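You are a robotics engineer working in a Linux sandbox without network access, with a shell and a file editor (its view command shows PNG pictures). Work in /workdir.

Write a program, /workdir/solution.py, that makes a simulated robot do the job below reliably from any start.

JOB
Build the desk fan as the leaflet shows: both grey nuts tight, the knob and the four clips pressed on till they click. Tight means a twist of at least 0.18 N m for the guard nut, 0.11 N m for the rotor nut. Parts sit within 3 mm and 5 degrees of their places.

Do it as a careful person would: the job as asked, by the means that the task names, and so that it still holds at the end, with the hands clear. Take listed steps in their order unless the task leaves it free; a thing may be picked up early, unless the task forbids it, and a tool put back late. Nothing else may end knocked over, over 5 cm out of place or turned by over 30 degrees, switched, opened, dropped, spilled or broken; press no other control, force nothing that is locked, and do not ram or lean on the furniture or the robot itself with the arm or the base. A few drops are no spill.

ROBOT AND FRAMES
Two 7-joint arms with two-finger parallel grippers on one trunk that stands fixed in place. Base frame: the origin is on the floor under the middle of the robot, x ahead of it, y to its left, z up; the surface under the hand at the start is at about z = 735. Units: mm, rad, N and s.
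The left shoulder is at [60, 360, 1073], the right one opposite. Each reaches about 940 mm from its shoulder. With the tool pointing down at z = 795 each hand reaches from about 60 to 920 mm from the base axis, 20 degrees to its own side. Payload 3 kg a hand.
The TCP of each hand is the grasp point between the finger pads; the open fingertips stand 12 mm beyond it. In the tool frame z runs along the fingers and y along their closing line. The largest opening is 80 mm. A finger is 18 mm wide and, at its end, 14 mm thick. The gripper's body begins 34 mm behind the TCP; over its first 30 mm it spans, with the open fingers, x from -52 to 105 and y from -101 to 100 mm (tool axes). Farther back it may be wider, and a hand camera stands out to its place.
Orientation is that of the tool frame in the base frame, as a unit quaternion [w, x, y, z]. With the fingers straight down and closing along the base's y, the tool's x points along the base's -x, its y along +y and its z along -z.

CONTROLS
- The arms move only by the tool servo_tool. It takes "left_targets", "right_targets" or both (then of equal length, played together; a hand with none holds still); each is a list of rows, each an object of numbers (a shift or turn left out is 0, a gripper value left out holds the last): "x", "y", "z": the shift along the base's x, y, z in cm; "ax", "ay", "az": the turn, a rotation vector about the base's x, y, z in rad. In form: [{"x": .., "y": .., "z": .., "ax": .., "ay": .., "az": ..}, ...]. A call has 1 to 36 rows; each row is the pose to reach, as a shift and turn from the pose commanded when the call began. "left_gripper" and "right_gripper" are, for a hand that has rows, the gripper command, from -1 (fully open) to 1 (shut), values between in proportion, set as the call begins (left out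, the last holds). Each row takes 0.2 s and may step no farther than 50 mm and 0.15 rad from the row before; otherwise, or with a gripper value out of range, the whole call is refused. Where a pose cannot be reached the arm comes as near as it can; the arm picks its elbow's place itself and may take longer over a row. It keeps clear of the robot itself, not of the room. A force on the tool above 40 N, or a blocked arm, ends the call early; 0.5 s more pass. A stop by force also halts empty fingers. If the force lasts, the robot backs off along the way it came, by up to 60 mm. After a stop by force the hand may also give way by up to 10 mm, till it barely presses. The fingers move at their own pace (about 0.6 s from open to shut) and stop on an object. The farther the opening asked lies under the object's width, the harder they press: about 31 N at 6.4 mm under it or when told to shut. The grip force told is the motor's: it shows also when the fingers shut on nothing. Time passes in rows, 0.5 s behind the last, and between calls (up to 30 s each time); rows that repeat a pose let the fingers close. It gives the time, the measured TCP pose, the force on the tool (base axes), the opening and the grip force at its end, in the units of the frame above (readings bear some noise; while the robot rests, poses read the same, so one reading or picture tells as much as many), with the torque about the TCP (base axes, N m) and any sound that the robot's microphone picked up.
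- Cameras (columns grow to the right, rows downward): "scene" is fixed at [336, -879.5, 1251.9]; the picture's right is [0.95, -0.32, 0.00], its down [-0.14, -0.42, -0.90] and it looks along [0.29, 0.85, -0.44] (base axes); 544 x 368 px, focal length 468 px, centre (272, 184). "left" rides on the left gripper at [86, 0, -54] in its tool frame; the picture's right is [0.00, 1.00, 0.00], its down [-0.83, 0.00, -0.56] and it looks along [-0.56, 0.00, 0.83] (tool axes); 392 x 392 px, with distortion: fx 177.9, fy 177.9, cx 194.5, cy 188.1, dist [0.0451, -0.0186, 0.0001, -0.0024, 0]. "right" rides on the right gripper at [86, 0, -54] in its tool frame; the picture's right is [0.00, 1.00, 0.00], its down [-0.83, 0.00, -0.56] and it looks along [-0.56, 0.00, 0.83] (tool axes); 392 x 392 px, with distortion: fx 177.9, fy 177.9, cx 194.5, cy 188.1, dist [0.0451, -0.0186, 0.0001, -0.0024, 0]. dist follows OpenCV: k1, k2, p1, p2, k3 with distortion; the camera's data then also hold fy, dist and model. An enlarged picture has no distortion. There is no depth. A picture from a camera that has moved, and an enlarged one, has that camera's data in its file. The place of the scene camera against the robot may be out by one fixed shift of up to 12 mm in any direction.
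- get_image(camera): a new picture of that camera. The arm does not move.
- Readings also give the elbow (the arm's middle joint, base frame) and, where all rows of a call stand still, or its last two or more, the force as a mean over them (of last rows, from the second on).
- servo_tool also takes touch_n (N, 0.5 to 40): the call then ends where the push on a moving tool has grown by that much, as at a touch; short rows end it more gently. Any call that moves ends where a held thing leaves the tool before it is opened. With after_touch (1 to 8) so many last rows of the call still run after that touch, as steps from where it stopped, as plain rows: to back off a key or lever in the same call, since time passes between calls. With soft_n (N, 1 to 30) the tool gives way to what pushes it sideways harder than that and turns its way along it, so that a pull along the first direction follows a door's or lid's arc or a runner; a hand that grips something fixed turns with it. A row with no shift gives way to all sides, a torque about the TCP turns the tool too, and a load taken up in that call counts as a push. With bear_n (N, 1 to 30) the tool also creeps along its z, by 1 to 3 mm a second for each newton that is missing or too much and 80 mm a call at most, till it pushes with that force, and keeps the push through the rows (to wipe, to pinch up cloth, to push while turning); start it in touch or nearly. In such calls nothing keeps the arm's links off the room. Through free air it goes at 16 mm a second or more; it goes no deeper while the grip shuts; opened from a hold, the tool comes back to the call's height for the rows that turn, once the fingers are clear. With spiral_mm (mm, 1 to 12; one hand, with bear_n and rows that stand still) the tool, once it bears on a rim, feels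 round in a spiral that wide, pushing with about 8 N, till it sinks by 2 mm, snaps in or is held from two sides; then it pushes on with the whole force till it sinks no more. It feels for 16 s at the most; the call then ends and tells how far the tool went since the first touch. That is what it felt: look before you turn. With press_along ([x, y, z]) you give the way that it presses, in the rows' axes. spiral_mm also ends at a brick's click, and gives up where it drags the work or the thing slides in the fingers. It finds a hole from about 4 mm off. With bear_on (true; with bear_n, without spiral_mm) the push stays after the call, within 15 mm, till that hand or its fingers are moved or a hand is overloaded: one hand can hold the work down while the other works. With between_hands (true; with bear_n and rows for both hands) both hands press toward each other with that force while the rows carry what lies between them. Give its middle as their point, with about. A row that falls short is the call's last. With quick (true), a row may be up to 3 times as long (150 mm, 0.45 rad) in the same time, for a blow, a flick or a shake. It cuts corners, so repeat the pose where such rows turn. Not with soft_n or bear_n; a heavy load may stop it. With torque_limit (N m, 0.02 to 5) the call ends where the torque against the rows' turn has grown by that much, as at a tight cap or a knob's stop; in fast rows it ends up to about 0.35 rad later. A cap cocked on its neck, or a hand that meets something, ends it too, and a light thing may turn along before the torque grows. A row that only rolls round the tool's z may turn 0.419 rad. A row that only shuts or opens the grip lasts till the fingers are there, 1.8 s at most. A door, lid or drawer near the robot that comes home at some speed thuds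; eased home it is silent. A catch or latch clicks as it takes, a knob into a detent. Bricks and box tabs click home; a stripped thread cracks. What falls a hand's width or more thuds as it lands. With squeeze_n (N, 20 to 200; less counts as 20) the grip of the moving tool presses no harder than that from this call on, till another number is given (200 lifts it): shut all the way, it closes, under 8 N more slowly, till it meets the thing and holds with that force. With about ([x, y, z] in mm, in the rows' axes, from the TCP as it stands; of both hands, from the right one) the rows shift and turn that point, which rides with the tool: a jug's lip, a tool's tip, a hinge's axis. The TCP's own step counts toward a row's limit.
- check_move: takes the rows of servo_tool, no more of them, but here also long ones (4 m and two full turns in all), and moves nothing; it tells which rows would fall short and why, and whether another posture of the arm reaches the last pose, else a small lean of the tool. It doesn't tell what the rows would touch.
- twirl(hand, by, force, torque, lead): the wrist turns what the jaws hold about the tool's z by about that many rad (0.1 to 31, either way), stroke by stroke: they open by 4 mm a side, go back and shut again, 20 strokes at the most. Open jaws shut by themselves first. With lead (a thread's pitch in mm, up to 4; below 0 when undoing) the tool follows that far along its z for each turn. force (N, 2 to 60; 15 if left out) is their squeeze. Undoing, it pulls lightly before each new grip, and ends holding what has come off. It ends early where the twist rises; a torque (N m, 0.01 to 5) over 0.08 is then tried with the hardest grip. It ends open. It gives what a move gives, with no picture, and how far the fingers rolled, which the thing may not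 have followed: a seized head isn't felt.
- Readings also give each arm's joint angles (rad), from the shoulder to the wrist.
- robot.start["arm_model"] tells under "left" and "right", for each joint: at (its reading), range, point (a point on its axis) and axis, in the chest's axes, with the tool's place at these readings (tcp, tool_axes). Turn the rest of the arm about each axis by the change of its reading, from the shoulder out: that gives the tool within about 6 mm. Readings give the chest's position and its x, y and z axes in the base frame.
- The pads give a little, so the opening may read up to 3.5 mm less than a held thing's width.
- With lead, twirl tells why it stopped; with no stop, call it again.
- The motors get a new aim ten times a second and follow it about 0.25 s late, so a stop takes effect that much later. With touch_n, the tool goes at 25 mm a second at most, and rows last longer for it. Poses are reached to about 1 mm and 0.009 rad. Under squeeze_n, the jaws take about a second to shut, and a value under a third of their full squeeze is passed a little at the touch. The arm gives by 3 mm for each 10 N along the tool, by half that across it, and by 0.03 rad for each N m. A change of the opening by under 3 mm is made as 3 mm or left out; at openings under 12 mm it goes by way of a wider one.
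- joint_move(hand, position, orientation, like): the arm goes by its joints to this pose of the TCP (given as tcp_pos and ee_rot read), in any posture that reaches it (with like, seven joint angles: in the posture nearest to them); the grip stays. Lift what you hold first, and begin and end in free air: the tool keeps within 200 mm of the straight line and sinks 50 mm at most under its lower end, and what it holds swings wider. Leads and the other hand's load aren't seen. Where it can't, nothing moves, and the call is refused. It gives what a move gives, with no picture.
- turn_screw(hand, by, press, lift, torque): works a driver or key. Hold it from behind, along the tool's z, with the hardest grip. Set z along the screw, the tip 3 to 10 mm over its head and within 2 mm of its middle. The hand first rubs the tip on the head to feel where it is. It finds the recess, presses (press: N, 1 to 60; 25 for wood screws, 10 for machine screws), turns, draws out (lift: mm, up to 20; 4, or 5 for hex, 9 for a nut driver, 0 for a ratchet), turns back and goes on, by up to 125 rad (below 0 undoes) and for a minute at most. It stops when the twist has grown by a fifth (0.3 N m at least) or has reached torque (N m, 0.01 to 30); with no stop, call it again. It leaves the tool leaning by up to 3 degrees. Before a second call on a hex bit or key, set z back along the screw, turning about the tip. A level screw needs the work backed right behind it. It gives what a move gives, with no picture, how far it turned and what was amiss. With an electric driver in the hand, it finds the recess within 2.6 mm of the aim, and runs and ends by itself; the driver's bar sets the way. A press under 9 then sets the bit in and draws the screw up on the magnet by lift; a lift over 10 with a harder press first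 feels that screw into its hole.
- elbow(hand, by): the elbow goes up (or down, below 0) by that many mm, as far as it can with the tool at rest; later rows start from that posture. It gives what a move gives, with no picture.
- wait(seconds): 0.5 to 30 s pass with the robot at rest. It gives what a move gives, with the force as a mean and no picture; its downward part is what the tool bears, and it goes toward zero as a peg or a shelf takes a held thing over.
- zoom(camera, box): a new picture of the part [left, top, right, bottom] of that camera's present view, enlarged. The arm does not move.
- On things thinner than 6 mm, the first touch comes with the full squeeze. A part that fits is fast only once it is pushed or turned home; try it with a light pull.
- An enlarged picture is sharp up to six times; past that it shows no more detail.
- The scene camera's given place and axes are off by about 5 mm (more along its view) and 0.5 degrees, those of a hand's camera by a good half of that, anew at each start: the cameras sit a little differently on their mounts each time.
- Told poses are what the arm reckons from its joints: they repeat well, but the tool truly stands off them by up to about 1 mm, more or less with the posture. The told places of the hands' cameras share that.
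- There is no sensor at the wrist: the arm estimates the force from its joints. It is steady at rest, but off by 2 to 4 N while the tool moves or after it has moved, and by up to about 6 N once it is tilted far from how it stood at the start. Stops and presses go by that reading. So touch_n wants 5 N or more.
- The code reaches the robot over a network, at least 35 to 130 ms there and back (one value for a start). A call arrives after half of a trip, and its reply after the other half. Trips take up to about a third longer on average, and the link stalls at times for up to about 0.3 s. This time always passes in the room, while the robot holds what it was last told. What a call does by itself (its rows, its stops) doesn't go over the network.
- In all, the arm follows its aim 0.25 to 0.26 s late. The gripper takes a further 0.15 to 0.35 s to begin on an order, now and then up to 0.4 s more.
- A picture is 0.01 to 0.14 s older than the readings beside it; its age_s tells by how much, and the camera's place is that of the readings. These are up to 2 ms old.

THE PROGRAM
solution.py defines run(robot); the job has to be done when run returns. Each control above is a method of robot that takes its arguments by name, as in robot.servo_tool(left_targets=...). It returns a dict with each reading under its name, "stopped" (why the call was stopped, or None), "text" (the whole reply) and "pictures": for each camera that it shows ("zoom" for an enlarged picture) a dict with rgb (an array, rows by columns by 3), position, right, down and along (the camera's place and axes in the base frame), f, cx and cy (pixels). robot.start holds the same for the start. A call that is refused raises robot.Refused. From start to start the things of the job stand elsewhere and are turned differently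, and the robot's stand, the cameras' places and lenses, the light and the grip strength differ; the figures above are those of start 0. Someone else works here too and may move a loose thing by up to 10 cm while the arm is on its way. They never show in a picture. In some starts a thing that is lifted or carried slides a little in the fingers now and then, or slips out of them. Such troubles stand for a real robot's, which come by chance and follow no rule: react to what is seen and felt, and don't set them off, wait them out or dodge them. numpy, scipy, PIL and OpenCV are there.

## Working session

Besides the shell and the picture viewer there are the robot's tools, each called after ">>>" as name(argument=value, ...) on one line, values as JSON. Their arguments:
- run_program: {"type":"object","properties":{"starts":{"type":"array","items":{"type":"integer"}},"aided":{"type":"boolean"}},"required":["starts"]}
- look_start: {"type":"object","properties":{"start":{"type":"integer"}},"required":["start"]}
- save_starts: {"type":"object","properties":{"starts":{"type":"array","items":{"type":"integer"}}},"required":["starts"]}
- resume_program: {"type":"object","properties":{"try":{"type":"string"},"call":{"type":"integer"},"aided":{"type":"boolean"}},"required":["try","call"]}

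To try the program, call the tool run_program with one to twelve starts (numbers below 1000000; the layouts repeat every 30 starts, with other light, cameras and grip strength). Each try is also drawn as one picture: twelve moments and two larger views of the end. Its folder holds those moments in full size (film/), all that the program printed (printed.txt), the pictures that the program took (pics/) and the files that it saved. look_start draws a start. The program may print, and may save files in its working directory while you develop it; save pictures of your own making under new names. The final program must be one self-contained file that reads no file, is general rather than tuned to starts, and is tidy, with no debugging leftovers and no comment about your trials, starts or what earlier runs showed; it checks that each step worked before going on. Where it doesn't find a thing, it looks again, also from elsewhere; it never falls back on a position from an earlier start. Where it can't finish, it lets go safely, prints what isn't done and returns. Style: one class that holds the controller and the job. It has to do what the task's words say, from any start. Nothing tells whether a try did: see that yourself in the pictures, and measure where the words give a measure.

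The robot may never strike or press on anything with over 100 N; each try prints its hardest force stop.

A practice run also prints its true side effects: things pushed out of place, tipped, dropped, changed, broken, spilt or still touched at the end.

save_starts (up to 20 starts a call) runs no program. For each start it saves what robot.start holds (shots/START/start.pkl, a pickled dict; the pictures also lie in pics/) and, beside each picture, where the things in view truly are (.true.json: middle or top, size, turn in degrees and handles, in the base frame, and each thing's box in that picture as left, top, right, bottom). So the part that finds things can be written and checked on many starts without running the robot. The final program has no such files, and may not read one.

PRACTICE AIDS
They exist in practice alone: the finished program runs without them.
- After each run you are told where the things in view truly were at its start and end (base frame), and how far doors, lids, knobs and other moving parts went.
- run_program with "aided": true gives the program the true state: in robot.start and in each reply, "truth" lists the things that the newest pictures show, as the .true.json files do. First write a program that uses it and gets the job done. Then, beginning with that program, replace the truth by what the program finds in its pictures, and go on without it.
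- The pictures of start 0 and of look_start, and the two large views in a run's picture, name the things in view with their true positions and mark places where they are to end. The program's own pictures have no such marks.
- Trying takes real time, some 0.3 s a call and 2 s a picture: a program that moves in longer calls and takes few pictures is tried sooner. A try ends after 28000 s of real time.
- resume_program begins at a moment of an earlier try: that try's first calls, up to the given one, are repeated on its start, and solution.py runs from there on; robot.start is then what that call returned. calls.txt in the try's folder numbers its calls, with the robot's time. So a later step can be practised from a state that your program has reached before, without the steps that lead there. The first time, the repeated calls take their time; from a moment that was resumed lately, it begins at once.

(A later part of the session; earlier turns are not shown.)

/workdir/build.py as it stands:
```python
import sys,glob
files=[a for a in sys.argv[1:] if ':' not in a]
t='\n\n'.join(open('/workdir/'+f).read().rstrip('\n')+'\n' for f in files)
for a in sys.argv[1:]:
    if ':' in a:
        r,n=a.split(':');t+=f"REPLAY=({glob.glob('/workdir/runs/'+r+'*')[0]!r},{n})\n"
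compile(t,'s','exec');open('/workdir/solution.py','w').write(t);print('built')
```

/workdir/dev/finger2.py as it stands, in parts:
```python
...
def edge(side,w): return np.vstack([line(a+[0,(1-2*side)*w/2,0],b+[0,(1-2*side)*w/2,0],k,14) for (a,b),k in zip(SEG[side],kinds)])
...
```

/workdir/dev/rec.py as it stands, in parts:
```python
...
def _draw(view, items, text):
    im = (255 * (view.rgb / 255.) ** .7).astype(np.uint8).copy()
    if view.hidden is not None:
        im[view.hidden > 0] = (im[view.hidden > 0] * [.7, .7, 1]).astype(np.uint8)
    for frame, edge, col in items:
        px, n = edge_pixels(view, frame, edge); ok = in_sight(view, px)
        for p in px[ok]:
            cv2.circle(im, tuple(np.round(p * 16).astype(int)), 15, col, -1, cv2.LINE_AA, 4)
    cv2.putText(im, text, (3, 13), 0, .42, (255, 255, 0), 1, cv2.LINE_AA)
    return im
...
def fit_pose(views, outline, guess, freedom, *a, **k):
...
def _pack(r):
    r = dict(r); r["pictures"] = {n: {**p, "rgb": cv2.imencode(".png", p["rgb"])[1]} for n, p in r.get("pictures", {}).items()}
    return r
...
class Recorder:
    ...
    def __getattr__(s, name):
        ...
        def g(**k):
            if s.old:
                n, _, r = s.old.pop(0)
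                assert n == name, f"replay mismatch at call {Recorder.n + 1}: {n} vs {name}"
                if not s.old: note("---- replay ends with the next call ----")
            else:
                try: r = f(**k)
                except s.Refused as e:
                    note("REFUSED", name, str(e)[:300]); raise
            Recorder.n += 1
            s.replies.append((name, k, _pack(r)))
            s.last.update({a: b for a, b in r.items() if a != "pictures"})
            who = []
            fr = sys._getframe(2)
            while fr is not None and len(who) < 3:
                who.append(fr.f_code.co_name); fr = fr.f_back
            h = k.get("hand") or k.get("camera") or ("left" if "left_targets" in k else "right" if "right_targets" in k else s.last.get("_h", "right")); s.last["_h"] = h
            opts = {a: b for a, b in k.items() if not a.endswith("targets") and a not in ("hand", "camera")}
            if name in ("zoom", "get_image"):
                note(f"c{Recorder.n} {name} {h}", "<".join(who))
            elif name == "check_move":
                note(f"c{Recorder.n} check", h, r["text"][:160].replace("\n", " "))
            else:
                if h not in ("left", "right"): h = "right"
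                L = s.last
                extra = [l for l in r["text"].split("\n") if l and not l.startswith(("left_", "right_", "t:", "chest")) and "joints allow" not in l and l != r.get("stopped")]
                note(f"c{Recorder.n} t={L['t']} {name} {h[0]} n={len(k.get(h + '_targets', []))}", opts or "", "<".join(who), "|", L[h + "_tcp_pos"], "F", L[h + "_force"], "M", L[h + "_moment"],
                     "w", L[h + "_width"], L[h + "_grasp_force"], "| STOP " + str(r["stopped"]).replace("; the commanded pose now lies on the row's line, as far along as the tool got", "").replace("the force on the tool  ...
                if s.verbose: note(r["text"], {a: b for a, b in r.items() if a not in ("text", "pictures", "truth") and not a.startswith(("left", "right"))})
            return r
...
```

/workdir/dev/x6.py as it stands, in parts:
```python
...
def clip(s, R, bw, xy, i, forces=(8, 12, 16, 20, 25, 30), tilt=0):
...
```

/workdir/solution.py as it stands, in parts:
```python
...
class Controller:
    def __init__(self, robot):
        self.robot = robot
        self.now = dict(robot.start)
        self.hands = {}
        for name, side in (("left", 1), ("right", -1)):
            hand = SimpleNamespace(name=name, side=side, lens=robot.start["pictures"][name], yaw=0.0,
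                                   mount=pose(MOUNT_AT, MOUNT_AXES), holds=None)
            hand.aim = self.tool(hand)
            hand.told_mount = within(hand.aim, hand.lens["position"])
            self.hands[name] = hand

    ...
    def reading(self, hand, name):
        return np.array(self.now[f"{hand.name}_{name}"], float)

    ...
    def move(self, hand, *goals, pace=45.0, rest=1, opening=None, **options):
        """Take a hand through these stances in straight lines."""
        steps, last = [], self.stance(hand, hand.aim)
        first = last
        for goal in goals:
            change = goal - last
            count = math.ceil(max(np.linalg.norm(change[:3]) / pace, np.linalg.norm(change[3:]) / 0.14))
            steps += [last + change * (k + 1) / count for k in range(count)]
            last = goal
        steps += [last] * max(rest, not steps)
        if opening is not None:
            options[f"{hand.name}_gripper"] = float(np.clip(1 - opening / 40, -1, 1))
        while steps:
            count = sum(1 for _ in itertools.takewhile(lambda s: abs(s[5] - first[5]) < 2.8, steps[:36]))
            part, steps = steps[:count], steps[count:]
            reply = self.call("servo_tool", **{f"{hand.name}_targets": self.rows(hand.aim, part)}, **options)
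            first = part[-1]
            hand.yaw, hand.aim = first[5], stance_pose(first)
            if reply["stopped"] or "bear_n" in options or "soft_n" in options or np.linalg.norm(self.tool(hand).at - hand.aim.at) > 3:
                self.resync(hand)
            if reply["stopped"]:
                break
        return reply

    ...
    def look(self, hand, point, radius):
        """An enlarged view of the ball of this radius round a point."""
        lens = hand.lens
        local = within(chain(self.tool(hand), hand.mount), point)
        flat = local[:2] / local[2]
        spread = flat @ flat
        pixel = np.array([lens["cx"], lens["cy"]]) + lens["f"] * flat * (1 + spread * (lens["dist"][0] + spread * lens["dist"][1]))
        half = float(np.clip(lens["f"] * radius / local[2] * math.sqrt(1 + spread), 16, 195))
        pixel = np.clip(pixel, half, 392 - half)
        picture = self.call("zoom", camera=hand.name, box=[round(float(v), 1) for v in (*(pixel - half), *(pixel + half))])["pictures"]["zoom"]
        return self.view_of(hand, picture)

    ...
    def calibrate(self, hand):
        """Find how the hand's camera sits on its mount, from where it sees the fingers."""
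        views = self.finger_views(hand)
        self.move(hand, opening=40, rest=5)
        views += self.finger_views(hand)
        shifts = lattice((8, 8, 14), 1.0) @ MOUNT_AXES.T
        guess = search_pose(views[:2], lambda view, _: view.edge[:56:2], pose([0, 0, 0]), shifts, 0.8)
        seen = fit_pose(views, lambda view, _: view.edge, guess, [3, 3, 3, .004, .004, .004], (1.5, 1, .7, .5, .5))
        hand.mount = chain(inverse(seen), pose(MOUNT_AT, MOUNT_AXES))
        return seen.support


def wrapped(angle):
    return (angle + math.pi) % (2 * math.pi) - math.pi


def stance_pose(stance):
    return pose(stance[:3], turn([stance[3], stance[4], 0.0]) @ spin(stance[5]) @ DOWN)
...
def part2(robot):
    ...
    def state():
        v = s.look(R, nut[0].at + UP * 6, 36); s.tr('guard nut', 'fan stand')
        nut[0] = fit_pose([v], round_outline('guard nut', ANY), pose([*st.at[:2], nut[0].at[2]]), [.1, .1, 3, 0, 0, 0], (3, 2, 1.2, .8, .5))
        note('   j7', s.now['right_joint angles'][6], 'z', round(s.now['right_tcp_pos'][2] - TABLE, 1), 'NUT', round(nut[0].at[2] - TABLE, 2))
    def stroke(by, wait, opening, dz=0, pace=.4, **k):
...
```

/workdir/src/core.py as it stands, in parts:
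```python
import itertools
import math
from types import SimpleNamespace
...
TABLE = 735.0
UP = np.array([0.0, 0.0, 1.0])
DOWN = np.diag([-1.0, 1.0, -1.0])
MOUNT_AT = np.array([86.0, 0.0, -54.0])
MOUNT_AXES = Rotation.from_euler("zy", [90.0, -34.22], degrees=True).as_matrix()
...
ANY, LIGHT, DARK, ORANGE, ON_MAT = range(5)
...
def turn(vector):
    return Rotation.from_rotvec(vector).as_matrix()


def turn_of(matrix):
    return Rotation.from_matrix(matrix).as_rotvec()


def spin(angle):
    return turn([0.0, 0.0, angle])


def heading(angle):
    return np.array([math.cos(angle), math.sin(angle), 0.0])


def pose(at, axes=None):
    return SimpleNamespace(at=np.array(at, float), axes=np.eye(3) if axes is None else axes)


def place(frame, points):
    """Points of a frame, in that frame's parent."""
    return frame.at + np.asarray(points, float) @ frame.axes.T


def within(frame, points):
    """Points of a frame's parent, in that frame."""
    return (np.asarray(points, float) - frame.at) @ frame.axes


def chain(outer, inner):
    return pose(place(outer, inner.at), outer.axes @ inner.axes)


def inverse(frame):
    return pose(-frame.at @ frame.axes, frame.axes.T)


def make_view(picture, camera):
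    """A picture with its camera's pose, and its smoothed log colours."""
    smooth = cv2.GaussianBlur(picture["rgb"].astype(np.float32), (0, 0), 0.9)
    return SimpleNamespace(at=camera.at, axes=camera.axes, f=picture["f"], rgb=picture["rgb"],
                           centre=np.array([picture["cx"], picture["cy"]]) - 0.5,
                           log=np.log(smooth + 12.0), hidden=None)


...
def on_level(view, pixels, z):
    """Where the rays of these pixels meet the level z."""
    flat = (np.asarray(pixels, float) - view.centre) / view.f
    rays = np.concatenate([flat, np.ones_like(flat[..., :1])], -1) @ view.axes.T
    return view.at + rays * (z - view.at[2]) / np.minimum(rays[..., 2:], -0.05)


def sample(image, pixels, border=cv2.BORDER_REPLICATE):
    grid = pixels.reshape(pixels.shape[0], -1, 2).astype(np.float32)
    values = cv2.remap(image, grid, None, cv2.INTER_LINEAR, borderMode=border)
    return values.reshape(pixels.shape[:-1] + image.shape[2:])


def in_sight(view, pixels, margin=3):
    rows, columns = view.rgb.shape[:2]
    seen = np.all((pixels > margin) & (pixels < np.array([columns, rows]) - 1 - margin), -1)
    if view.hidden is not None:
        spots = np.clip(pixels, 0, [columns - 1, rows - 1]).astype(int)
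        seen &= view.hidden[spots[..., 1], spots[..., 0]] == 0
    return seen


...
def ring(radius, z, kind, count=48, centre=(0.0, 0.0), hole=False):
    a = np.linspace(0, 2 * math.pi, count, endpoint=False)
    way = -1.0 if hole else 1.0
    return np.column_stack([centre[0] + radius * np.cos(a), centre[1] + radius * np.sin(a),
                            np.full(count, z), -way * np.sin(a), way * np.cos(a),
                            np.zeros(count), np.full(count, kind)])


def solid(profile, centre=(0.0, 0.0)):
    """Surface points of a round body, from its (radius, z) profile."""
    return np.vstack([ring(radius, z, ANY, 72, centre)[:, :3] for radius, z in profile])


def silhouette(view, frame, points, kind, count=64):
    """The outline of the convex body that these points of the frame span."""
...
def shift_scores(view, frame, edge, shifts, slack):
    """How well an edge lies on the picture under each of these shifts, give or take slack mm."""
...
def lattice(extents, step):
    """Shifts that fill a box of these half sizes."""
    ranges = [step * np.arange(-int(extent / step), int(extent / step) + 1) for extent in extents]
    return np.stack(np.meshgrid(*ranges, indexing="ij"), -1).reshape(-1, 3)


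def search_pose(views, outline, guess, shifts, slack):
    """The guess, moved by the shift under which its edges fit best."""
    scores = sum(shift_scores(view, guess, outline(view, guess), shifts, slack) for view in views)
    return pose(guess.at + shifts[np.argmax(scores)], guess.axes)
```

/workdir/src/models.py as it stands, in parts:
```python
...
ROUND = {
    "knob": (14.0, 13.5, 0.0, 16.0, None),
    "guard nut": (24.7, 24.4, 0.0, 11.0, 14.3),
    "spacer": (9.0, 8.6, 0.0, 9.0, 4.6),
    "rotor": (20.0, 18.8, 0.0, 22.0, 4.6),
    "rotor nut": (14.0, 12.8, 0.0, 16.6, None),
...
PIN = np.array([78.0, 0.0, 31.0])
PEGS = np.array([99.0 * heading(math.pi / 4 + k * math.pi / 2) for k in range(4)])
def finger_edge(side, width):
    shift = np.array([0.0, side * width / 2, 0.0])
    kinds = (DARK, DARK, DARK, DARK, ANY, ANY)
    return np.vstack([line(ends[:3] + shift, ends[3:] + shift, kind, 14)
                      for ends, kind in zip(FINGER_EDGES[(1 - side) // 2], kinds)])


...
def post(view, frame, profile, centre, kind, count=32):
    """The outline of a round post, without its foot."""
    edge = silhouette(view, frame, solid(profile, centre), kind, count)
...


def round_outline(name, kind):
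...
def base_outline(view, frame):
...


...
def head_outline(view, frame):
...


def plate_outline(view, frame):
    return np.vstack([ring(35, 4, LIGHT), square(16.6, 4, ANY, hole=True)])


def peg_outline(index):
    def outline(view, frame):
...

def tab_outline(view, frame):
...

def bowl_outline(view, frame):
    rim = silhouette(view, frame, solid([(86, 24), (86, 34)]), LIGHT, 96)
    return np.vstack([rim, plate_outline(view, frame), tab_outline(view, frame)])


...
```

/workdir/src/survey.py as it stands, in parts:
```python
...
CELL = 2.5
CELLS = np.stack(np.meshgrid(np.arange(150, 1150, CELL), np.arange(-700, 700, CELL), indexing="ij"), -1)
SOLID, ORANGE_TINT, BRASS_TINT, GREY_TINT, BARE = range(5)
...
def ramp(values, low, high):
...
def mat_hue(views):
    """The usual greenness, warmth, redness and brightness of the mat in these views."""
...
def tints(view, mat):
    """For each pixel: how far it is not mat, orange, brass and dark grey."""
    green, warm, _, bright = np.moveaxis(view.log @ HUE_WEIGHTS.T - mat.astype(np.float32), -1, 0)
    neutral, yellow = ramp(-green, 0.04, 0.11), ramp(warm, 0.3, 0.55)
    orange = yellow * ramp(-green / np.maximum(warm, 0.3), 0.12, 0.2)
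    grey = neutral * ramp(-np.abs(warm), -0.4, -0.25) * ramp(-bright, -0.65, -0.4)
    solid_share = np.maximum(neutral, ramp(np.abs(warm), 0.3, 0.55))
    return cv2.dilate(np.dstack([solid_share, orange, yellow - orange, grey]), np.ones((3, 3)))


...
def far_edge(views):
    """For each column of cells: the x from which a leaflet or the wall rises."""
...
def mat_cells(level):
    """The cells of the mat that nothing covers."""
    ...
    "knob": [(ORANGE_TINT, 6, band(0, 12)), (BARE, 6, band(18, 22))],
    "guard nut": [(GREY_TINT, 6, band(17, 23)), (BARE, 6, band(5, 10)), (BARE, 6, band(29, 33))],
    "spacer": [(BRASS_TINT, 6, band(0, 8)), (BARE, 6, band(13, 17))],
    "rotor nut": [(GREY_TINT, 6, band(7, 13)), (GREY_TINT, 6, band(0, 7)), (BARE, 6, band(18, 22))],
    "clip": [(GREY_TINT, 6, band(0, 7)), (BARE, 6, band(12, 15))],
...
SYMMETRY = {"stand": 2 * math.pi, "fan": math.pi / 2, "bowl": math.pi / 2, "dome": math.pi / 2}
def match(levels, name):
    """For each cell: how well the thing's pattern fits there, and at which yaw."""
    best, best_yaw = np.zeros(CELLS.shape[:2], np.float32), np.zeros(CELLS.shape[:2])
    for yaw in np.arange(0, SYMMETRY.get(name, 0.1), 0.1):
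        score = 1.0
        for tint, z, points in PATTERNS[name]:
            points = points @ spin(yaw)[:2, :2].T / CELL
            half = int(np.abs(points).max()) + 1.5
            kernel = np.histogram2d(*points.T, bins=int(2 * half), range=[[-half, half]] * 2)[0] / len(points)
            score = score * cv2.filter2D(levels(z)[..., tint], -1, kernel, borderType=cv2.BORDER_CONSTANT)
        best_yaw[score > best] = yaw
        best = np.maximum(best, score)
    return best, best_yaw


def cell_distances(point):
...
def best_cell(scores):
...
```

View /workdir/v/a.png

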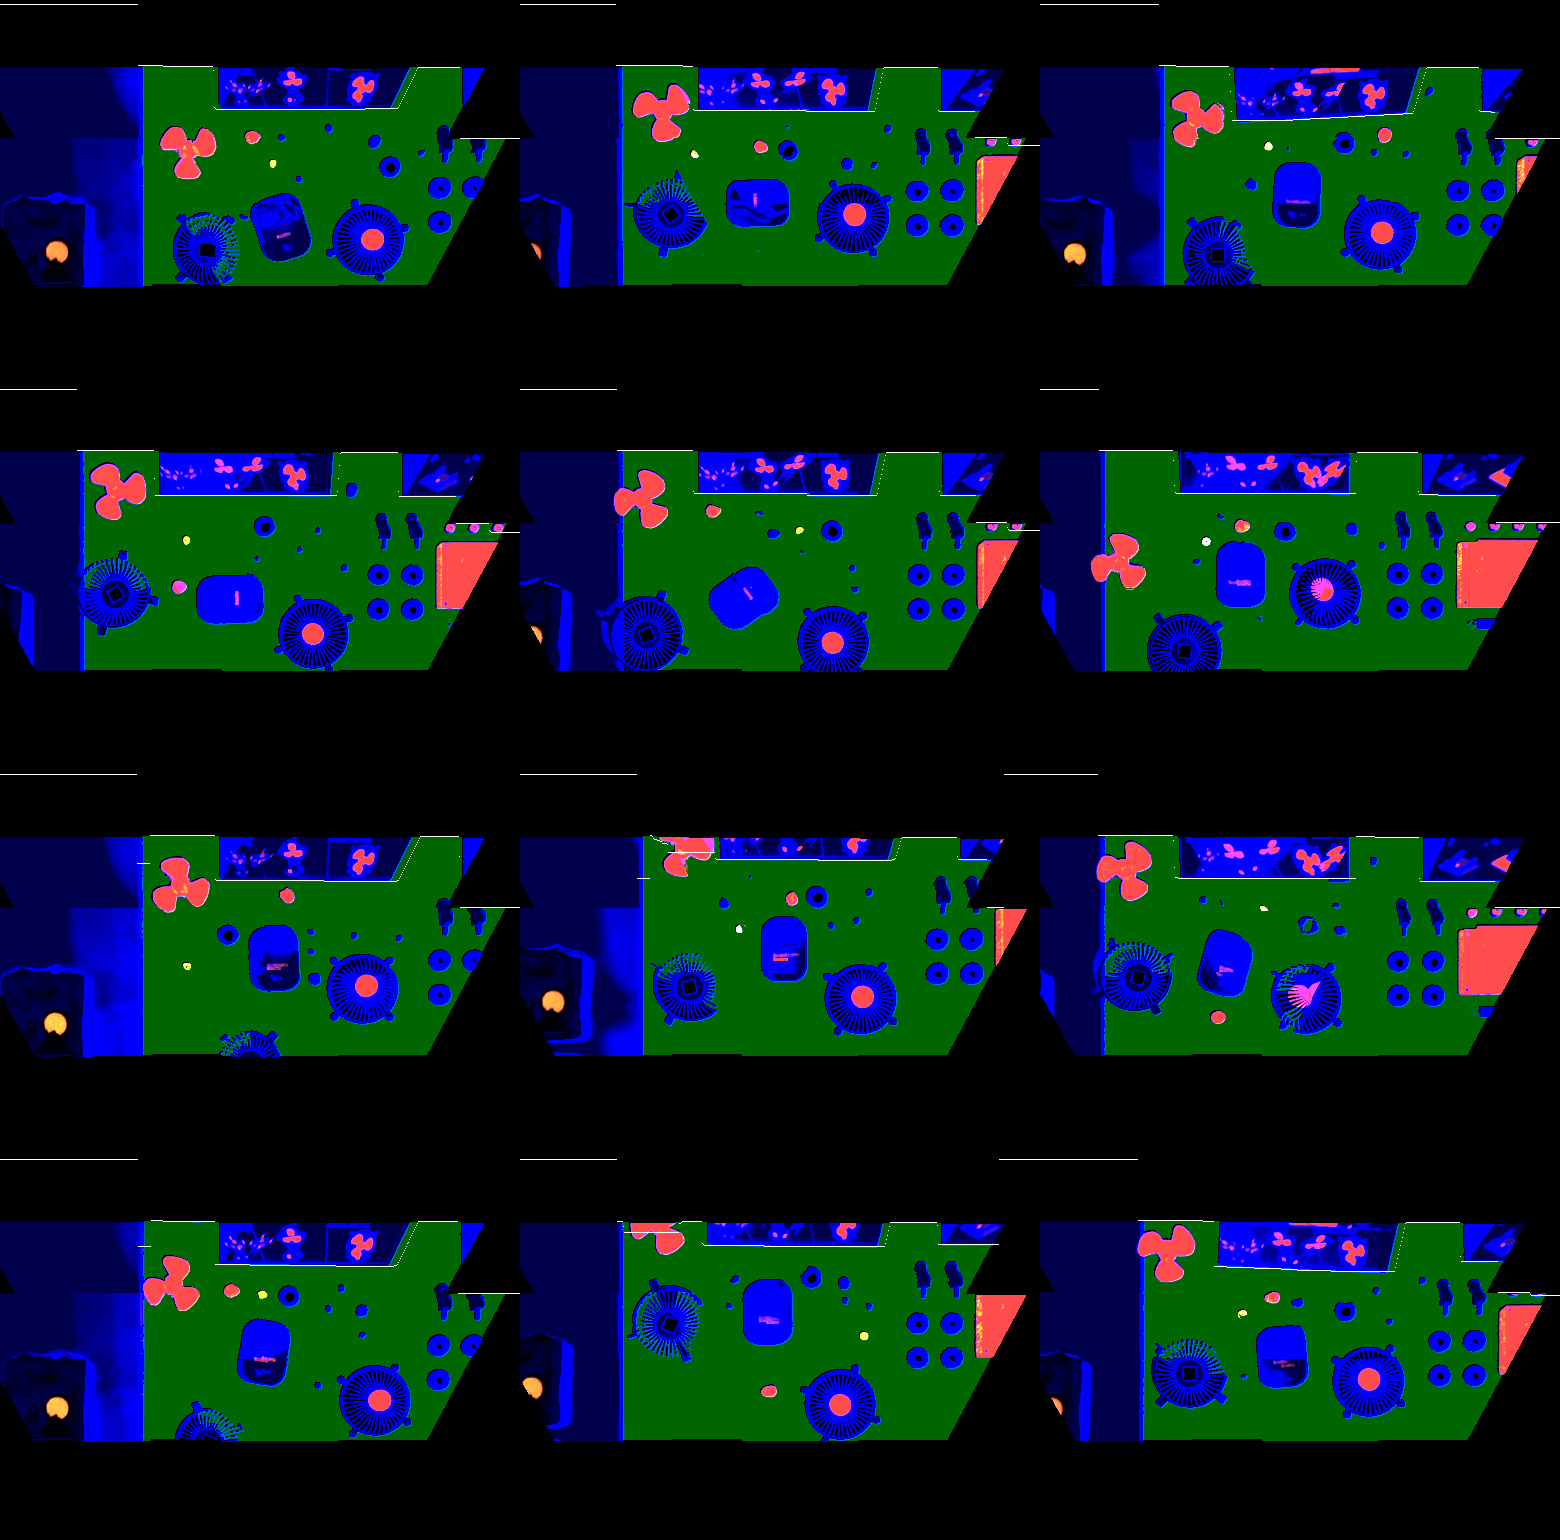

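```bash
cd /workdir; python - <<'E'
import re
t=open('src/survey.py').read()
t=t.replace('''    orange = yellow * ramp(-green / np.maximum(warm, 0.3), 0.12, 0.2)
''','''    redness = -green / np.maximum(warm, 0.3)
    brass, orange = yellow * ramp(-redness, -0.2, -0.12), yellow * ramp(-np.abs(redness - 0.3), -0.18, -0.1)
''').replace("orange, yellow - orange, grey]","orange, brass, grey]")
t=t.replace('''            score = score * cv2.filter2D(levels(z)[..., tint], -1, kernel, borderType=cv2.BORDER_CONSTANT)
''','''            share = cv2.filter2D(levels(z)[..., tint], -1, kernel, borderType=cv2.BORDER_CONSTANT)
            score = score * share ** (2 if tint == BARE and half < 15 else 1)
''')
open('src/survey.py','w').write(t)
t=open('src/core.py').read()
t=t.replace("import itertools\n","import functools\nimport itertools\n")
t=t.replace('''log=np.log(smooth + 12.0), hidden=None)''','''log=np.log(smooth + 12.0))''')
t=t.replace('''    seen = np.all((pixels > margin) & (pixels < np.array([columns, rows]) - 1 - margin), -1)
    if view.hidden is not None:
        spots = np.clip(pixels, 0, [columns - 1, rows - 1]).astype(int)
        seen &= view.hidden[spots[..., 1], spots[..., 0]] == 0
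    return seen
''','''    return np.all((pixels > margin) & (pixels < np.array([columns, rows]) - 1 - margin), -1)
''')
t=t.replace('''def sample(image, pixels, border=cv2.BORDER_REPLICATE):''','''def sample(image, pixels):''').replace("borderMode=border","borderMode=cv2.BORDER_REPLICATE")
t=re.sub(r'def on_level.*?\n\n\ndef sample','def sample',t,flags=re.S)
t=t.replace('''def pose(at, axes=None):''','''def wrapped(angle):
    return (angle + math.pi) % (2 * math.pi) - math.pi


def pose(at, axes=None):''')
t=t.replace('''def make_view(''','''def yaw_of(frame):
    return math.atan2(frame.axes[1, 0], frame.axes[0, 0])


def tilt_of(frame):
    return math.acos(np.clip(frame.axes[2, 2], -1, 1))


def make_view(''')
t=t[:t.index('def search_pose')]+'''def search_pose(views, outline, guess, shifts, slack, yaws=(0.0,)):
    """The guess, moved by the shift and the yaw under which its edges fit best."""
    frames = [pose(guess.at, spin(yaw) @ guess.axes) for yaw in yaws]
    scores = np.array([sum(shift_scores(view, frame, outline(view, frame), shifts, slack) for view in views)
                       for frame in frames])
    turn_index, shift_index = np.unravel_index(np.argmax(scores), scores.shape)
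    return pose(guess.at + shifts[shift_index], frames[turn_index].axes)
'''
open('src/core.py','w').write(t)
t=open('dev/rec.py').read()
t=t.replace('''    if view.hidden is not None:
        im[view.hidden > 0] = (im[view.hidden > 0] * [.7, .7, 1]).astype(np.uint8)
''','')
open('dev/rec.py','w').write(t)
t=open('src/models.py').read()
t=t.replace('''def plate_outline''','''def stand_outline(view, frame):
    return np.vstack([base_outline(view, frame), head_outline(view, frame)])


def plate_outline''')
t=re.sub(r'def peg_outline.*?\n\n\ndef tab_','''def peg_outline(view, frame):
    """A peg from straight above; the frame lies where its clip will sit."""
    return silhouette(view, frame, solid([(2.6, 0), (2.6, 8), (1.8, 11)]), LIGHT, 32)


def peg_in_eyelet_outline(view, frame):
    return np.vstack([peg_outline(view, frame), ring(4.5, -1, LIGHT, 32, hole=True), ring(8.65, -1, ANY, 32)])


def tab_''',t,flags=re.S)
t=t.replace('''def bowl_outline(view, frame):
    rim = silhouette(view, frame, solid([(86, 24), (86, 34)]), LIGHT, 96)
    return np.vstack([rim, plate_outline(view, frame), tab_outline(view, frame)])
''','''def rim_outline(view, frame):
    return np.vstack([silhouette(view, frame, solid([(86, 24), (86, 34)]), LIGHT, 96), tab_outline(view, frame)])


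def bowl_outline(view, frame):
    return np.vstack([rim_outline(view, frame), plate_outline(view, frame)])
''')
t+='''

def outline_of(name, on_mat=False):
    if name in ("stand", "bowl", "dome"):
        return {"stand": stand_outline, "bowl": bowl_outline, "dome": dome_outline}[name]
    return round_outline(name, ON_MAT if on_mat and name not in ("rotor", "spacer") else ANY)


def sights_of(name):
    """What to look at to measure a thing: points of it, and how wide a view of each."""
    if name == "stand":
        return [((25, 0, 10), 110), ((0, 0, 135), 40), ((0, 0, 178), 14)]
    if name == "bowl":
        return [((0, 0, 20), 120), ((0, 0, 0), 45)]
    if name == "dome":
        return [((0, 0, 40), 38)] + [(peg + 2 * UP, 24) for peg in PEGS]
    radius, _, _, top, _ = ROUND[name]
    return [((0, 0, top / 2), radius + 16)]
'''
open('src/models.py','w').write(t)
E
cat > src/plan.py <<'E'
# grip: the TCP's height over the part's bottom; width: what the jaws then read; leans: the leans of the
# tool with which it can go on the fan; entry, rest, seat: the height of its bottom where it meets its
# post, where it comes to rest when lowered, and where it ends; fit: how far it must sink to be on the post.
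Part = collections.namedtuple("Part", "grip width leans entry rest seat fit")
PARTS = {
    "stand": Part(160, 7, (0,), 0, 0, 0, 0),
    "knob": Part(16, 27, (.28,), 31, 21.3, 20, 5),
    "bowl": Part(38, 2, (0,), 128, 125, 125, 1),
    "guard nut": Part(18, 48, (0, -.15), 141, 135.9, 129, 2.5),
    "spacer": Part(14, 17, (0, -.15, .15, -.3), 182, 141, 141, 7),
    "rotor": Part(27, 39, (0, -.15, .15), 182, 150, 150, 7),
    "rotor nut": Part(15, 27, (0, -.15, .15, -.3, .3), 182, 178.9, 172, 1.6),
    "dome": Part(50, 45, (0,), 175, 159, 159, 12),
    "clip": Part(17, 15, (0, -.15, .15, -.3, .3), 175, 165.5, 164, 2.5),
}
GUARDS = ("bowl", "dome")
ANY_LEAN = (0, -.15, .15, -.3, .3, -.45, -.6)
YAWS = np.linspace(0, 2 * math.pi, 32, endpoint=False)

# The room that things take, as upright discs: x, y, top, radius.
BULK = {name: [(0, 0, top, radius)] for name, (radius, _, _, top, _) in ROUND.items()}
BULK["stand"] = [(5, 0, 18, 64), (45, 0, 18, 64), (78, 0, 31, 4), (0, 0, 128, 34), (0, 42, 112, 18), (0, -42, 112, 18),
                 (0, 0, 141, 14), (0, 0, 182, 4)]
BULK["bowl"] = ([(0, 0, 9, 62)] + [(*74 * heading(a)[:2], 34, 14) for a in np.arange(24) * math.pi / 12]
                + [(*peg[:2], top, radius) for peg in PEGS for top, radius in ((34, 10), (50, 3))])
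BULK["dome"] += [(0, 0, 18, 87), (0, 0, 30, 70), (0, 0, 38, 50)] + [(*peg[:2], 4, 9) for peg in PEGS]
BULK["rotor"] += [(0, 0, 14, 68)]

# The hand behind its fingers, as balls: x, y, z, radius.
HAND_BALLS = np.array([(x, y, -44, 10) for x in (-22, 0, 22) for y in np.linspace(-91, 91, 11)]
                      + [(-42, y, -57, 10) for y in np.linspace(-40, 40, 5)]
                      + [(x, y, z, 10) for x, z in ((50, -60), (75, -44), (95, -44)) for y in (-14, 0, 14)]
                      + [(0, 0, z, 58) for z in (-110, -160, -210)], float)
LAST_JOINT_MIDDLE, LAST_JOINT_SWING = -0.785, 2.45
LONGEST_STRETCH = 703.0
LEAFLET_SLOPE = 1.75


def thing(name, frame):
    return SimpleNamespace(name=name, at=frame.at, axes=frame.axes)


def radius_of(name):
    return max(math.hypot(x, y) + radius for x, y, _, radius in BULK[name])


def top_of(name):
    return max(disc[2] for disc in BULK[name])


def opening_for(name):
    return PARTS[name].width + (22 if name in GUARDS else 18)


def discs_of(item):
    bulk = np.array(BULK[item.name], float)
    return np.column_stack([place(item, bulk[:, :3]), bulk[:, 3]])


def finger_balls(opening):
    return np.array([(x, side * (opening / 2 + y), z, 3) for x in (-6, 6) for side in (-1, 1)
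                     for y, z in ((3, 9), (11, 7), (11, -5), (19, -17))], float)


def grip_pose(name, yaw, lean):
    """The tool's pose in a part's frame, when it grips that part."""
    axes = spin(yaw) @ turn([0, -lean, 0]) @ DOWN
    height = max(PARTS[name].grip, 12 * math.cos(lean) + 9 * abs(math.sin(lean)) + 1.5)
    pads = (height - 12 + top_of(name)) / 2
    return pose(pads * UP - axes[:, 2] * (height - pads) / math.cos(lean), axes)


def grips_of(name, leans):
    if name == "bowl":
        flats = [k * math.pi / 2 + way * math.pi / 16 for k in range(4) for way in (-1, 1)]
        return [pose(82.2 * heading(flat) + PARTS[name].grip * UP, spin(flat + way * math.pi / 2) @ DOWN)
                for flat in flats for way in (-1, 1)]
    yaws = {"stand": (math.pi / 2, -math.pi / 2), "dome": YAWS[4::8]}.get(name, YAWS)
    return [grip_pose(name, yaw, lean) for lean in leans for yaw in yaws]


# A stance is a tool pose as six numbers: position, lean (a level rotation vector) and yaw.
def stance_pose(stances):
    zeros = np.zeros_like(stances[..., :1])
    lean, yaw = np.concatenate([stances[..., 3:5], zeros], -1), np.concatenate([zeros, zeros, stances[..., 5:]], -1)
    return pose(stances[..., :3], turn(lean) @ turn(yaw) @ DOWN)


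def stance_of(hand, tool, last_joint=LAST_JOINT_MIDDLE):
    """The stance of a tool pose, with the yaw that puts the arm's last joint nearest to this angle."""
    down = tool.axes[:, 2]
    lean = np.cross(-UP, down)
    lean *= math.atan2(np.linalg.norm(lean), -down[2]) / (np.linalg.norm(lean) + 1e-12)
    yaw = yaw_of(pose(tool.at, turn(-lean) @ tool.axes @ DOWN))
    out = tool.at - 207 * down - hand.shoulder
    near = math.atan2(out[1], out[0]) + hand.side * last_joint
    return np.array([*tool.at, *lean[:2], near + wrapped(yaw - near)])


def upright(at, yaw):
    return np.array([*at, 0.0, 0.0, yaw])


def raised(stance, by):
    return stance + [0, 0, by, 0, 0, 0]


def overlooking(point, yaw, height, short=0.0):
    """The stance that puts the camera this high over a point, or so much short of it."""
    return upright(point + (height + MOUNT_AT[2]) * UP + (MOUNT_AT[0] - short) * heading(yaw), yaw)


def route(start, goals, pace):
    """Stances along straight lines through the goals, a step apart."""
    steps = []
    for goal in goals:
        change = goal - start
        count = max(1, math.ceil(max(np.linalg.norm(change[:3]) / pace, np.linalg.norm(change[3:]) / 0.14)))
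        steps += [start + change * (k + 1) / count for k in range(count)]
        start = goal
    return steps


def arm_state(hand, stances):
    """For each stance: where the wrist is, and how far the last joint is from its middle."""
    tools = stance_pose(stances)
    down = tools.axes[..., 2]
    flange = tools.at - 207 * down
    back = hand.shoulder - flange
    roll = hand.side * (stances[:, 5] - np.arctan2(-back[:, 1], -back[:, 0])) - LAST_JOINT_MIDDLE
    back -= down * np.sum(back * down, axis=1, keepdims=True)
    return flange + 88 * back / np.linalg.norm(back, axis=1, keepdims=True), roll


def carried(stances, balls):
    """Balls of the tool's frame, in the base frame for each stance."""
    tools = stance_pose(stances)
    centres = tools.at[:, None] + balls[:, :3] @ tools.axes.transpose(0, 2, 1)
    return np.concatenate([centres, np.broadcast_to(balls[:, 3:], (*centres.shape[:2], 1))], -1)


def least_gap(balls, discs, edge, flat=False):
    """For each set of balls (or flat discs): its least distance from the discs and from the leaflet."""
    spread, radius = (balls[..., 3], 0.0) if flat else (0.0 * balls[..., 3], balls[..., 3])
    aside = np.linalg.norm(balls[..., None, :2] - discs[:, :2], axis=-1) - discs[:, 3] - spread[..., None]
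    above = balls[..., None, 2] - discs[:, 2]
    gap = np.hypot(np.maximum(aside, 0), np.maximum(above, 0)) + np.minimum(np.maximum(aside, above), 0)
    ahead = np.interp(balls[..., 1], CELLS[0, :, 1], edge) - balls[..., 0] - spread
    leaflet = (ahead * LEAFLET_SLOPE + balls[..., 2] - TABLE) / math.hypot(1, LEAFLET_SLOPE)
    return (np.minimum(gap.min(-1), leaflet) - radius).min(-1)
E
cat > src/job.py <<'E'
TIGHT = {"guard nut": 0.18, "rotor nut": 0.11}
THREAD_PITCH = 1.25
TRUNK = np.array([0.0, 0.0, 2000.0, 150.0])
WORK_SPOT = np.array([420.0, 0.0])
SURVEYS = ([(400, 200), (580, 200), (760, 200)], [(360, 60), (520, 330), (660, 40), (780, 330)])
SEEK = [(0, 0), (1, 0), (-1, 0), (0, 1), (0, -1), (2, 0), (-2, 0), (1, 1), (-1, -1), (1, -1), (-1, 1), (3, 0), (-3, 0)]
TRIES = 8


class Trouble(Exception):
    """A step went wrong, and may be tried again."""


class FanBuilder:
    def __init__(self, robot):
        self.robot = robot
        self.now = dict(robot.start)
        self.snaps = 0
        self.hands = [self.new_hand("left", 1), self.new_hand("right", -1)]
        self.stand = None
        self.loose, self.fitted, self.impostors = [], [], []
        self.mat = np.ones(CELLS.shape[:2], bool)
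        self.edge = np.full(CELLS.shape[1], 1100.0)
        self.setbacks = 0
        self.random = np.random.default_rng(0)

    def new_hand(self, name, side):
        hand = SimpleNamespace(name=name, side=side, lens=self.robot.start["pictures"][name], holds=None, parked=True,
                               mount=pose(MOUNT_AT, MOUNT_AXES), shoulder=np.array([60.0, side * 360.0, 1073.0]))
        hand.told_mount = within(self.tool(hand), hand.lens["position"])
        return hand

    # Readings and motion

    def call(self, control, **arguments):
        try:
            reply = getattr(self.robot, control)(**arguments)
        except self.robot.Refused as refusal:
            raise Trouble(f"{control} was refused: {refusal}") from refusal
        self.now.update(reply)
        self.snaps += "heard: " in reply["text"] and "snap" in reply["text"]
        return reply

    def reading(self, hand, name):
        return np.array(self.now[f"{hand.name}_{name}"], float)

    def tool(self, hand):
        axes = Rotation.from_quat(np.roll(self.reading(hand, "ee_rot"), -1)).as_matrix()
        return pose(self.reading(hand, "tcp_pos"), axes)

    def here(self, hand):
        return stance_of(hand, self.tool(hand), self.reading(hand, "joint angles")[6])

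    def servo(self, hand, steps, opening=None, **options):
        """Play steps (shift, turn) from where the hand is.  Tells whether a touch ended them."""
        rows = [dict(zip(("x", "y", "z", "ax", "ay", "az"), map(float, (*shift / 10, *twist)))) for shift, twist in steps]
        options[f"{hand.name}_targets"] = rows
        if opening is not None:
            options[f"{hand.name}_gripper"] = float(np.clip(1 - opening / 40, -1, 1))
        reply = self.call("servo_tool", **options)
        stop = reply["stopped"] or ""
        if "left the tool" in stop:
            name, hand.holds = hand.holds.name if hand.holds else "part", None
            raise Trouble(f"the {name} slipped out of the fingers")
        if "out of reach" in reply["text"] or stop and "as much as was asked" not in stop:
            raise Trouble(stop or "a pose was out of reach")
        return bool(stop)

    def move(self, hand, *goals, pace=40.0, rest=1, **options):
        """Take a hand through these stances in straight lines.  Tells whether a touch stopped it."""
        stances = route(self.here(hand), goals, pace)
        stances += stances[-1:] * rest
        while stances:
            start, yaw = self.tool(hand), self.here(hand)[5]
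            count = 1 + len(list(itertools.takewhile(lambda stance: abs(stance[5] - yaw) < 2.8, stances[1:36])))
            tools, stances = [stance_pose(stance) for stance in stances[:count]], stances[count:]
            if self.servo(hand, [(tool.at - start.at, turn_of(tool.axes @ start.axes.T)) for tool in tools], **options):
                return True
        return False

    def stay(self, hand, rows, **options):
        self.servo(hand, [(np.zeros(3), np.zeros(3))] * rows, **options)

    def lift(self, hand, by, **options):
        self.move(hand, raised(self.here(hand), by), **options)

    def roll(self, hand, by, wait=0, sink=0.0, pace=0.4, **options):
        """Turn the upright hand about its axis, after a wait for the fingers."""
        count = max(1, math.ceil(abs(by) / pace))
        shares = [0.0] * wait + [(k + 1) / count for k in range(count)]
        self.servo(hand, [(-sink * share * UP, by * share * UP) for share in shares], **options)

    # Keeping clear of things

    def fan_discs(self):
        return [discs_of(thing(name, self.seat(name, peg))) for name, peg in self.fitted]

    def gaps(self, hand, stances, opening, ignore=None):
        """For each stance: how clear the fingers, the rest of the arm and what it holds are."""
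        things = [item for item in [self.stand, *self.loose] if item and item is not ignore]
        discs = np.vstack([TRUNK, *map(discs_of, things), *self.fan_discs()])
        wrists = arm_state(hand, stances)[0]
        arm = wrists[:, None] + np.array([0.0, 0.15, 0.3])[:, None] * (hand.shoulder - wrists)[:, None]
        arm = np.concatenate([arm, np.full((*arm.shape[:2], 1), 65.0)], -1)
        fingers = least_gap(carried(stances, finger_balls(opening)), discs, self.edge)
        body = np.minimum(least_gap(carried(stances, HAND_BALLS), discs, self.edge), least_gap(arm, discs[1:], self.edge) if things else 99)
        if not hand.holds:
            return fingers, body, np.full(len(stances), np.inf)
        bulk = np.array(BULK[hand.holds.name], float)
        bottoms = np.column_stack([place(hand.holds, bulk[:, :3] * [1, 1, 0]), bulk[:, 3]])
        return fingers, body, least_gap(carried(stances, bottoms), discs, self.edge, flat=True)

    def costs(self, hand, stances, opening, ignore=None):
        """How awkward each stance is; infinite where the hand can't stand."""
        stances = np.array(stances)
        wrists, roll = arm_state(hand, stances)
        stretch = np.linalg.norm(wrists - hand.shoulder, axis=1)
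        fingers, body, _ = self.gaps(hand, stances, opening, ignore)
        cost = (0.4 * np.maximum(0, 9 - fingers) ** 2 + 0.12 * np.maximum(0, 24 - body) ** 2
                + 0.15 * np.maximum(0, stretch - 630) + 2 * np.maximum(0, np.abs(roll) - 1) ** 2
                + 40 * np.linalg.norm(stances[:, 3:5], axis=1) + 0.05 * np.maximum(0, -hand.side * stances[:, 1]))
        possible = (stretch < LONGEST_STRETCH) & (np.abs(roll) < LAST_JOINT_SWING) & (fingers > 0) & (body > 2)
        return np.where(possible, cost + 4 * self.setbacks * self.random.random(len(cost)), np.inf)

    def travel(self, hand, goal, opening=None, rest=1):
        """Go to a stance by the lowest way that is clear, with the other hand out of the way."""
        for other in self.hands:
            if other is not hand and not other.parked:
                self.park(other)
        hand.parked = False
        start, width = self.here(hand), max(opening or 0, float(self.reading(hand, "width")))
        for floor in np.arange(min(start[2], goal[2]), TABLE + 340, 15):
            first, last = raised(start, max(0, floor - start[2])), raised(goal, max(0, floor - goal[2]))
            if np.min(self.gaps(hand, np.array([first, *route(first, [last], 15)]), width)) > 14:
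                break
        self.move(hand, first, last, goal, opening=opening, rest=rest)

    def park(self, hand):
        for other in self.hands:
            other.parked = True
        self.travel(hand, upright([420, hand.side * 430, TABLE + 305], 0.0), rest=0)
        hand.parked = True

    def first_possible(self, hand, stances, opening):
        possible = np.flatnonzero(np.isfinite(self.costs(hand, stances, opening)))
        if not len(possible):
            raise Trouble("no room for the hand")
        return stances[possible[0]]

    # Pictures

    def zoom(self, hand, box):
        picture = self.call("zoom", camera=hand.name, box=[round(float(v), 1) for v in box])["pictures"]["zoom"]
        told = np.array([picture["right"], picture["down"], picture["along"]], float).T
        axes = Rotation.from_matrix(told @ MOUNT_AXES.T).as_matrix()
        tool = pose(np.array(picture["position"]) - axes @ hand.told_mount, axes)
        view = make_view(picture, chain(tool, hand.mount))
        view.tool = tool
        return view

    def pixel(self, hand, point):
        """Where a point shows in the hand's whole picture, and the pixels to a millimetre there."""
        lens, local = hand.lens, within(chain(self.tool(hand), hand.mount), point)
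        depth = max(local[2], 1.0)
        flat = local[:2] / depth
        spread = min(flat @ flat, 2.5)
        bend = 1 + spread * (lens["dist"][0] + spread * lens["dist"][1])
        return np.array([lens["cx"], lens["cy"]]) + lens["f"] * flat * bend, lens["f"] * math.sqrt(1 + spread) / depth

    def look(self, hand, point, radius):
        """An enlarged view of the ball of this radius round a point."""
        size = hand.lens["rgb"].shape[0]
        pixel, scale = self.pixel(hand, point)
        half = np.clip(radius * scale, 16, size / 2 - 1)
        pixel = np.clip(pixel, half, size - half)
        return self.zoom(hand, [*(pixel - half), *(pixel + half)])

    def look_at(self, hand, name, frame):
        """Views of those marks of a thing that the camera can see."""
        marks = [(place(frame, point), radius) for point, radius in sights_of(name)]
        size = hand.lens["rgb"].shape[0]
        seen = [mark for mark in marks[1:] if np.all(np.abs(self.pixel(hand, mark[0])[0] / size - [0.5, 0.4]) < [0.5, 0.4])]
        return [self.look(hand, point, radius) for point, radius in marks[:1] + seen]

    def finger_views(self, hand, opening):
        self.stay(hand, 5, opening=opening)
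        width, views = float(self.reading(hand, "width")), []
        for side in (1, -1):
            view = self.look(hand, place(self.tool(hand), [2, side * (width / 2 + 7), -1]), 22)
            view.at, view.axes, view.edge = MOUNT_AT, MOUNT_AXES, finger_edge(side, width)
            views.append(view)
        return views

    def calibrate(self, hand):
        """Find how the hand's camera sits on its mount, from where it sees the fingers."""
        views = self.finger_views(hand, 40) + self.finger_views(hand, 80)
        shifts = lattice((8, 8, 14), 1.0) @ MOUNT_AXES.T
        guess = search_pose(views[2:], lambda view, _: view.edge[:56:2], pose([0, 0, 0]), shifts, 0.8)
        seen = fit_pose(views, lambda view, _: view.edge, guess, [3, 3, 3, .004, .004, .004], (1.5, 1, .7, .5, .5))
        hand.mount = chain(inverse(seen), pose(MOUNT_AT, MOUNT_AXES))
        return seen.support > 0.8

    # Finding things

    def survey_views(self, stations):
        views = []
        for hand in self.hands:
            own = []
            for x, y in stations:
                self.travel(hand, upright([x, hand.side * y, TABLE + 325], 0.0), opening=80)
                own += [self.zoom(hand, [left, 0, left + 215, 215]) for left in (0, 177)]
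            mat = mat_hue(own)
            for view in own:
                view.tints = tints(view, mat)
            views += own
        return views

    def missing(self, name):
        fitted = sum(1 for done, _ in self.fitted if done == name)
        return (4 if name == "clip" else 1) - fitted

    def survey(self):
        """Map the table: the fan, the loose parts, the free mat and the leaflet."""
        views = []
        for stations in SURVEYS:
            views += self.survey_views(stations)
            levels = functools.lru_cache(None)(functools.partial(overhead, views))
            self.mat, self.edge = mat_cells(levels(6)), far_edge(views)
            self.spot_stand(levels)
            if self.spot_parts(levels) and self.stand:
                return

    def spot_stand(self, levels):
        name = "stand" if self.missing("bowl") else "fan"
        scores, yaws = match(levels, name)
        cell = best_cell(scores)
        if scores[cell] < 0.4:
            return
        at, yaw = np.array([*CELLS[cell], TABLE]), yaws[cell]
        if self.stand:
            change = wrapped((yaw - yaw_of(self.stand)) * 2 * math.pi / SYMMETRY[name]) * SYMMETRY[name] / (2 * math.pi)
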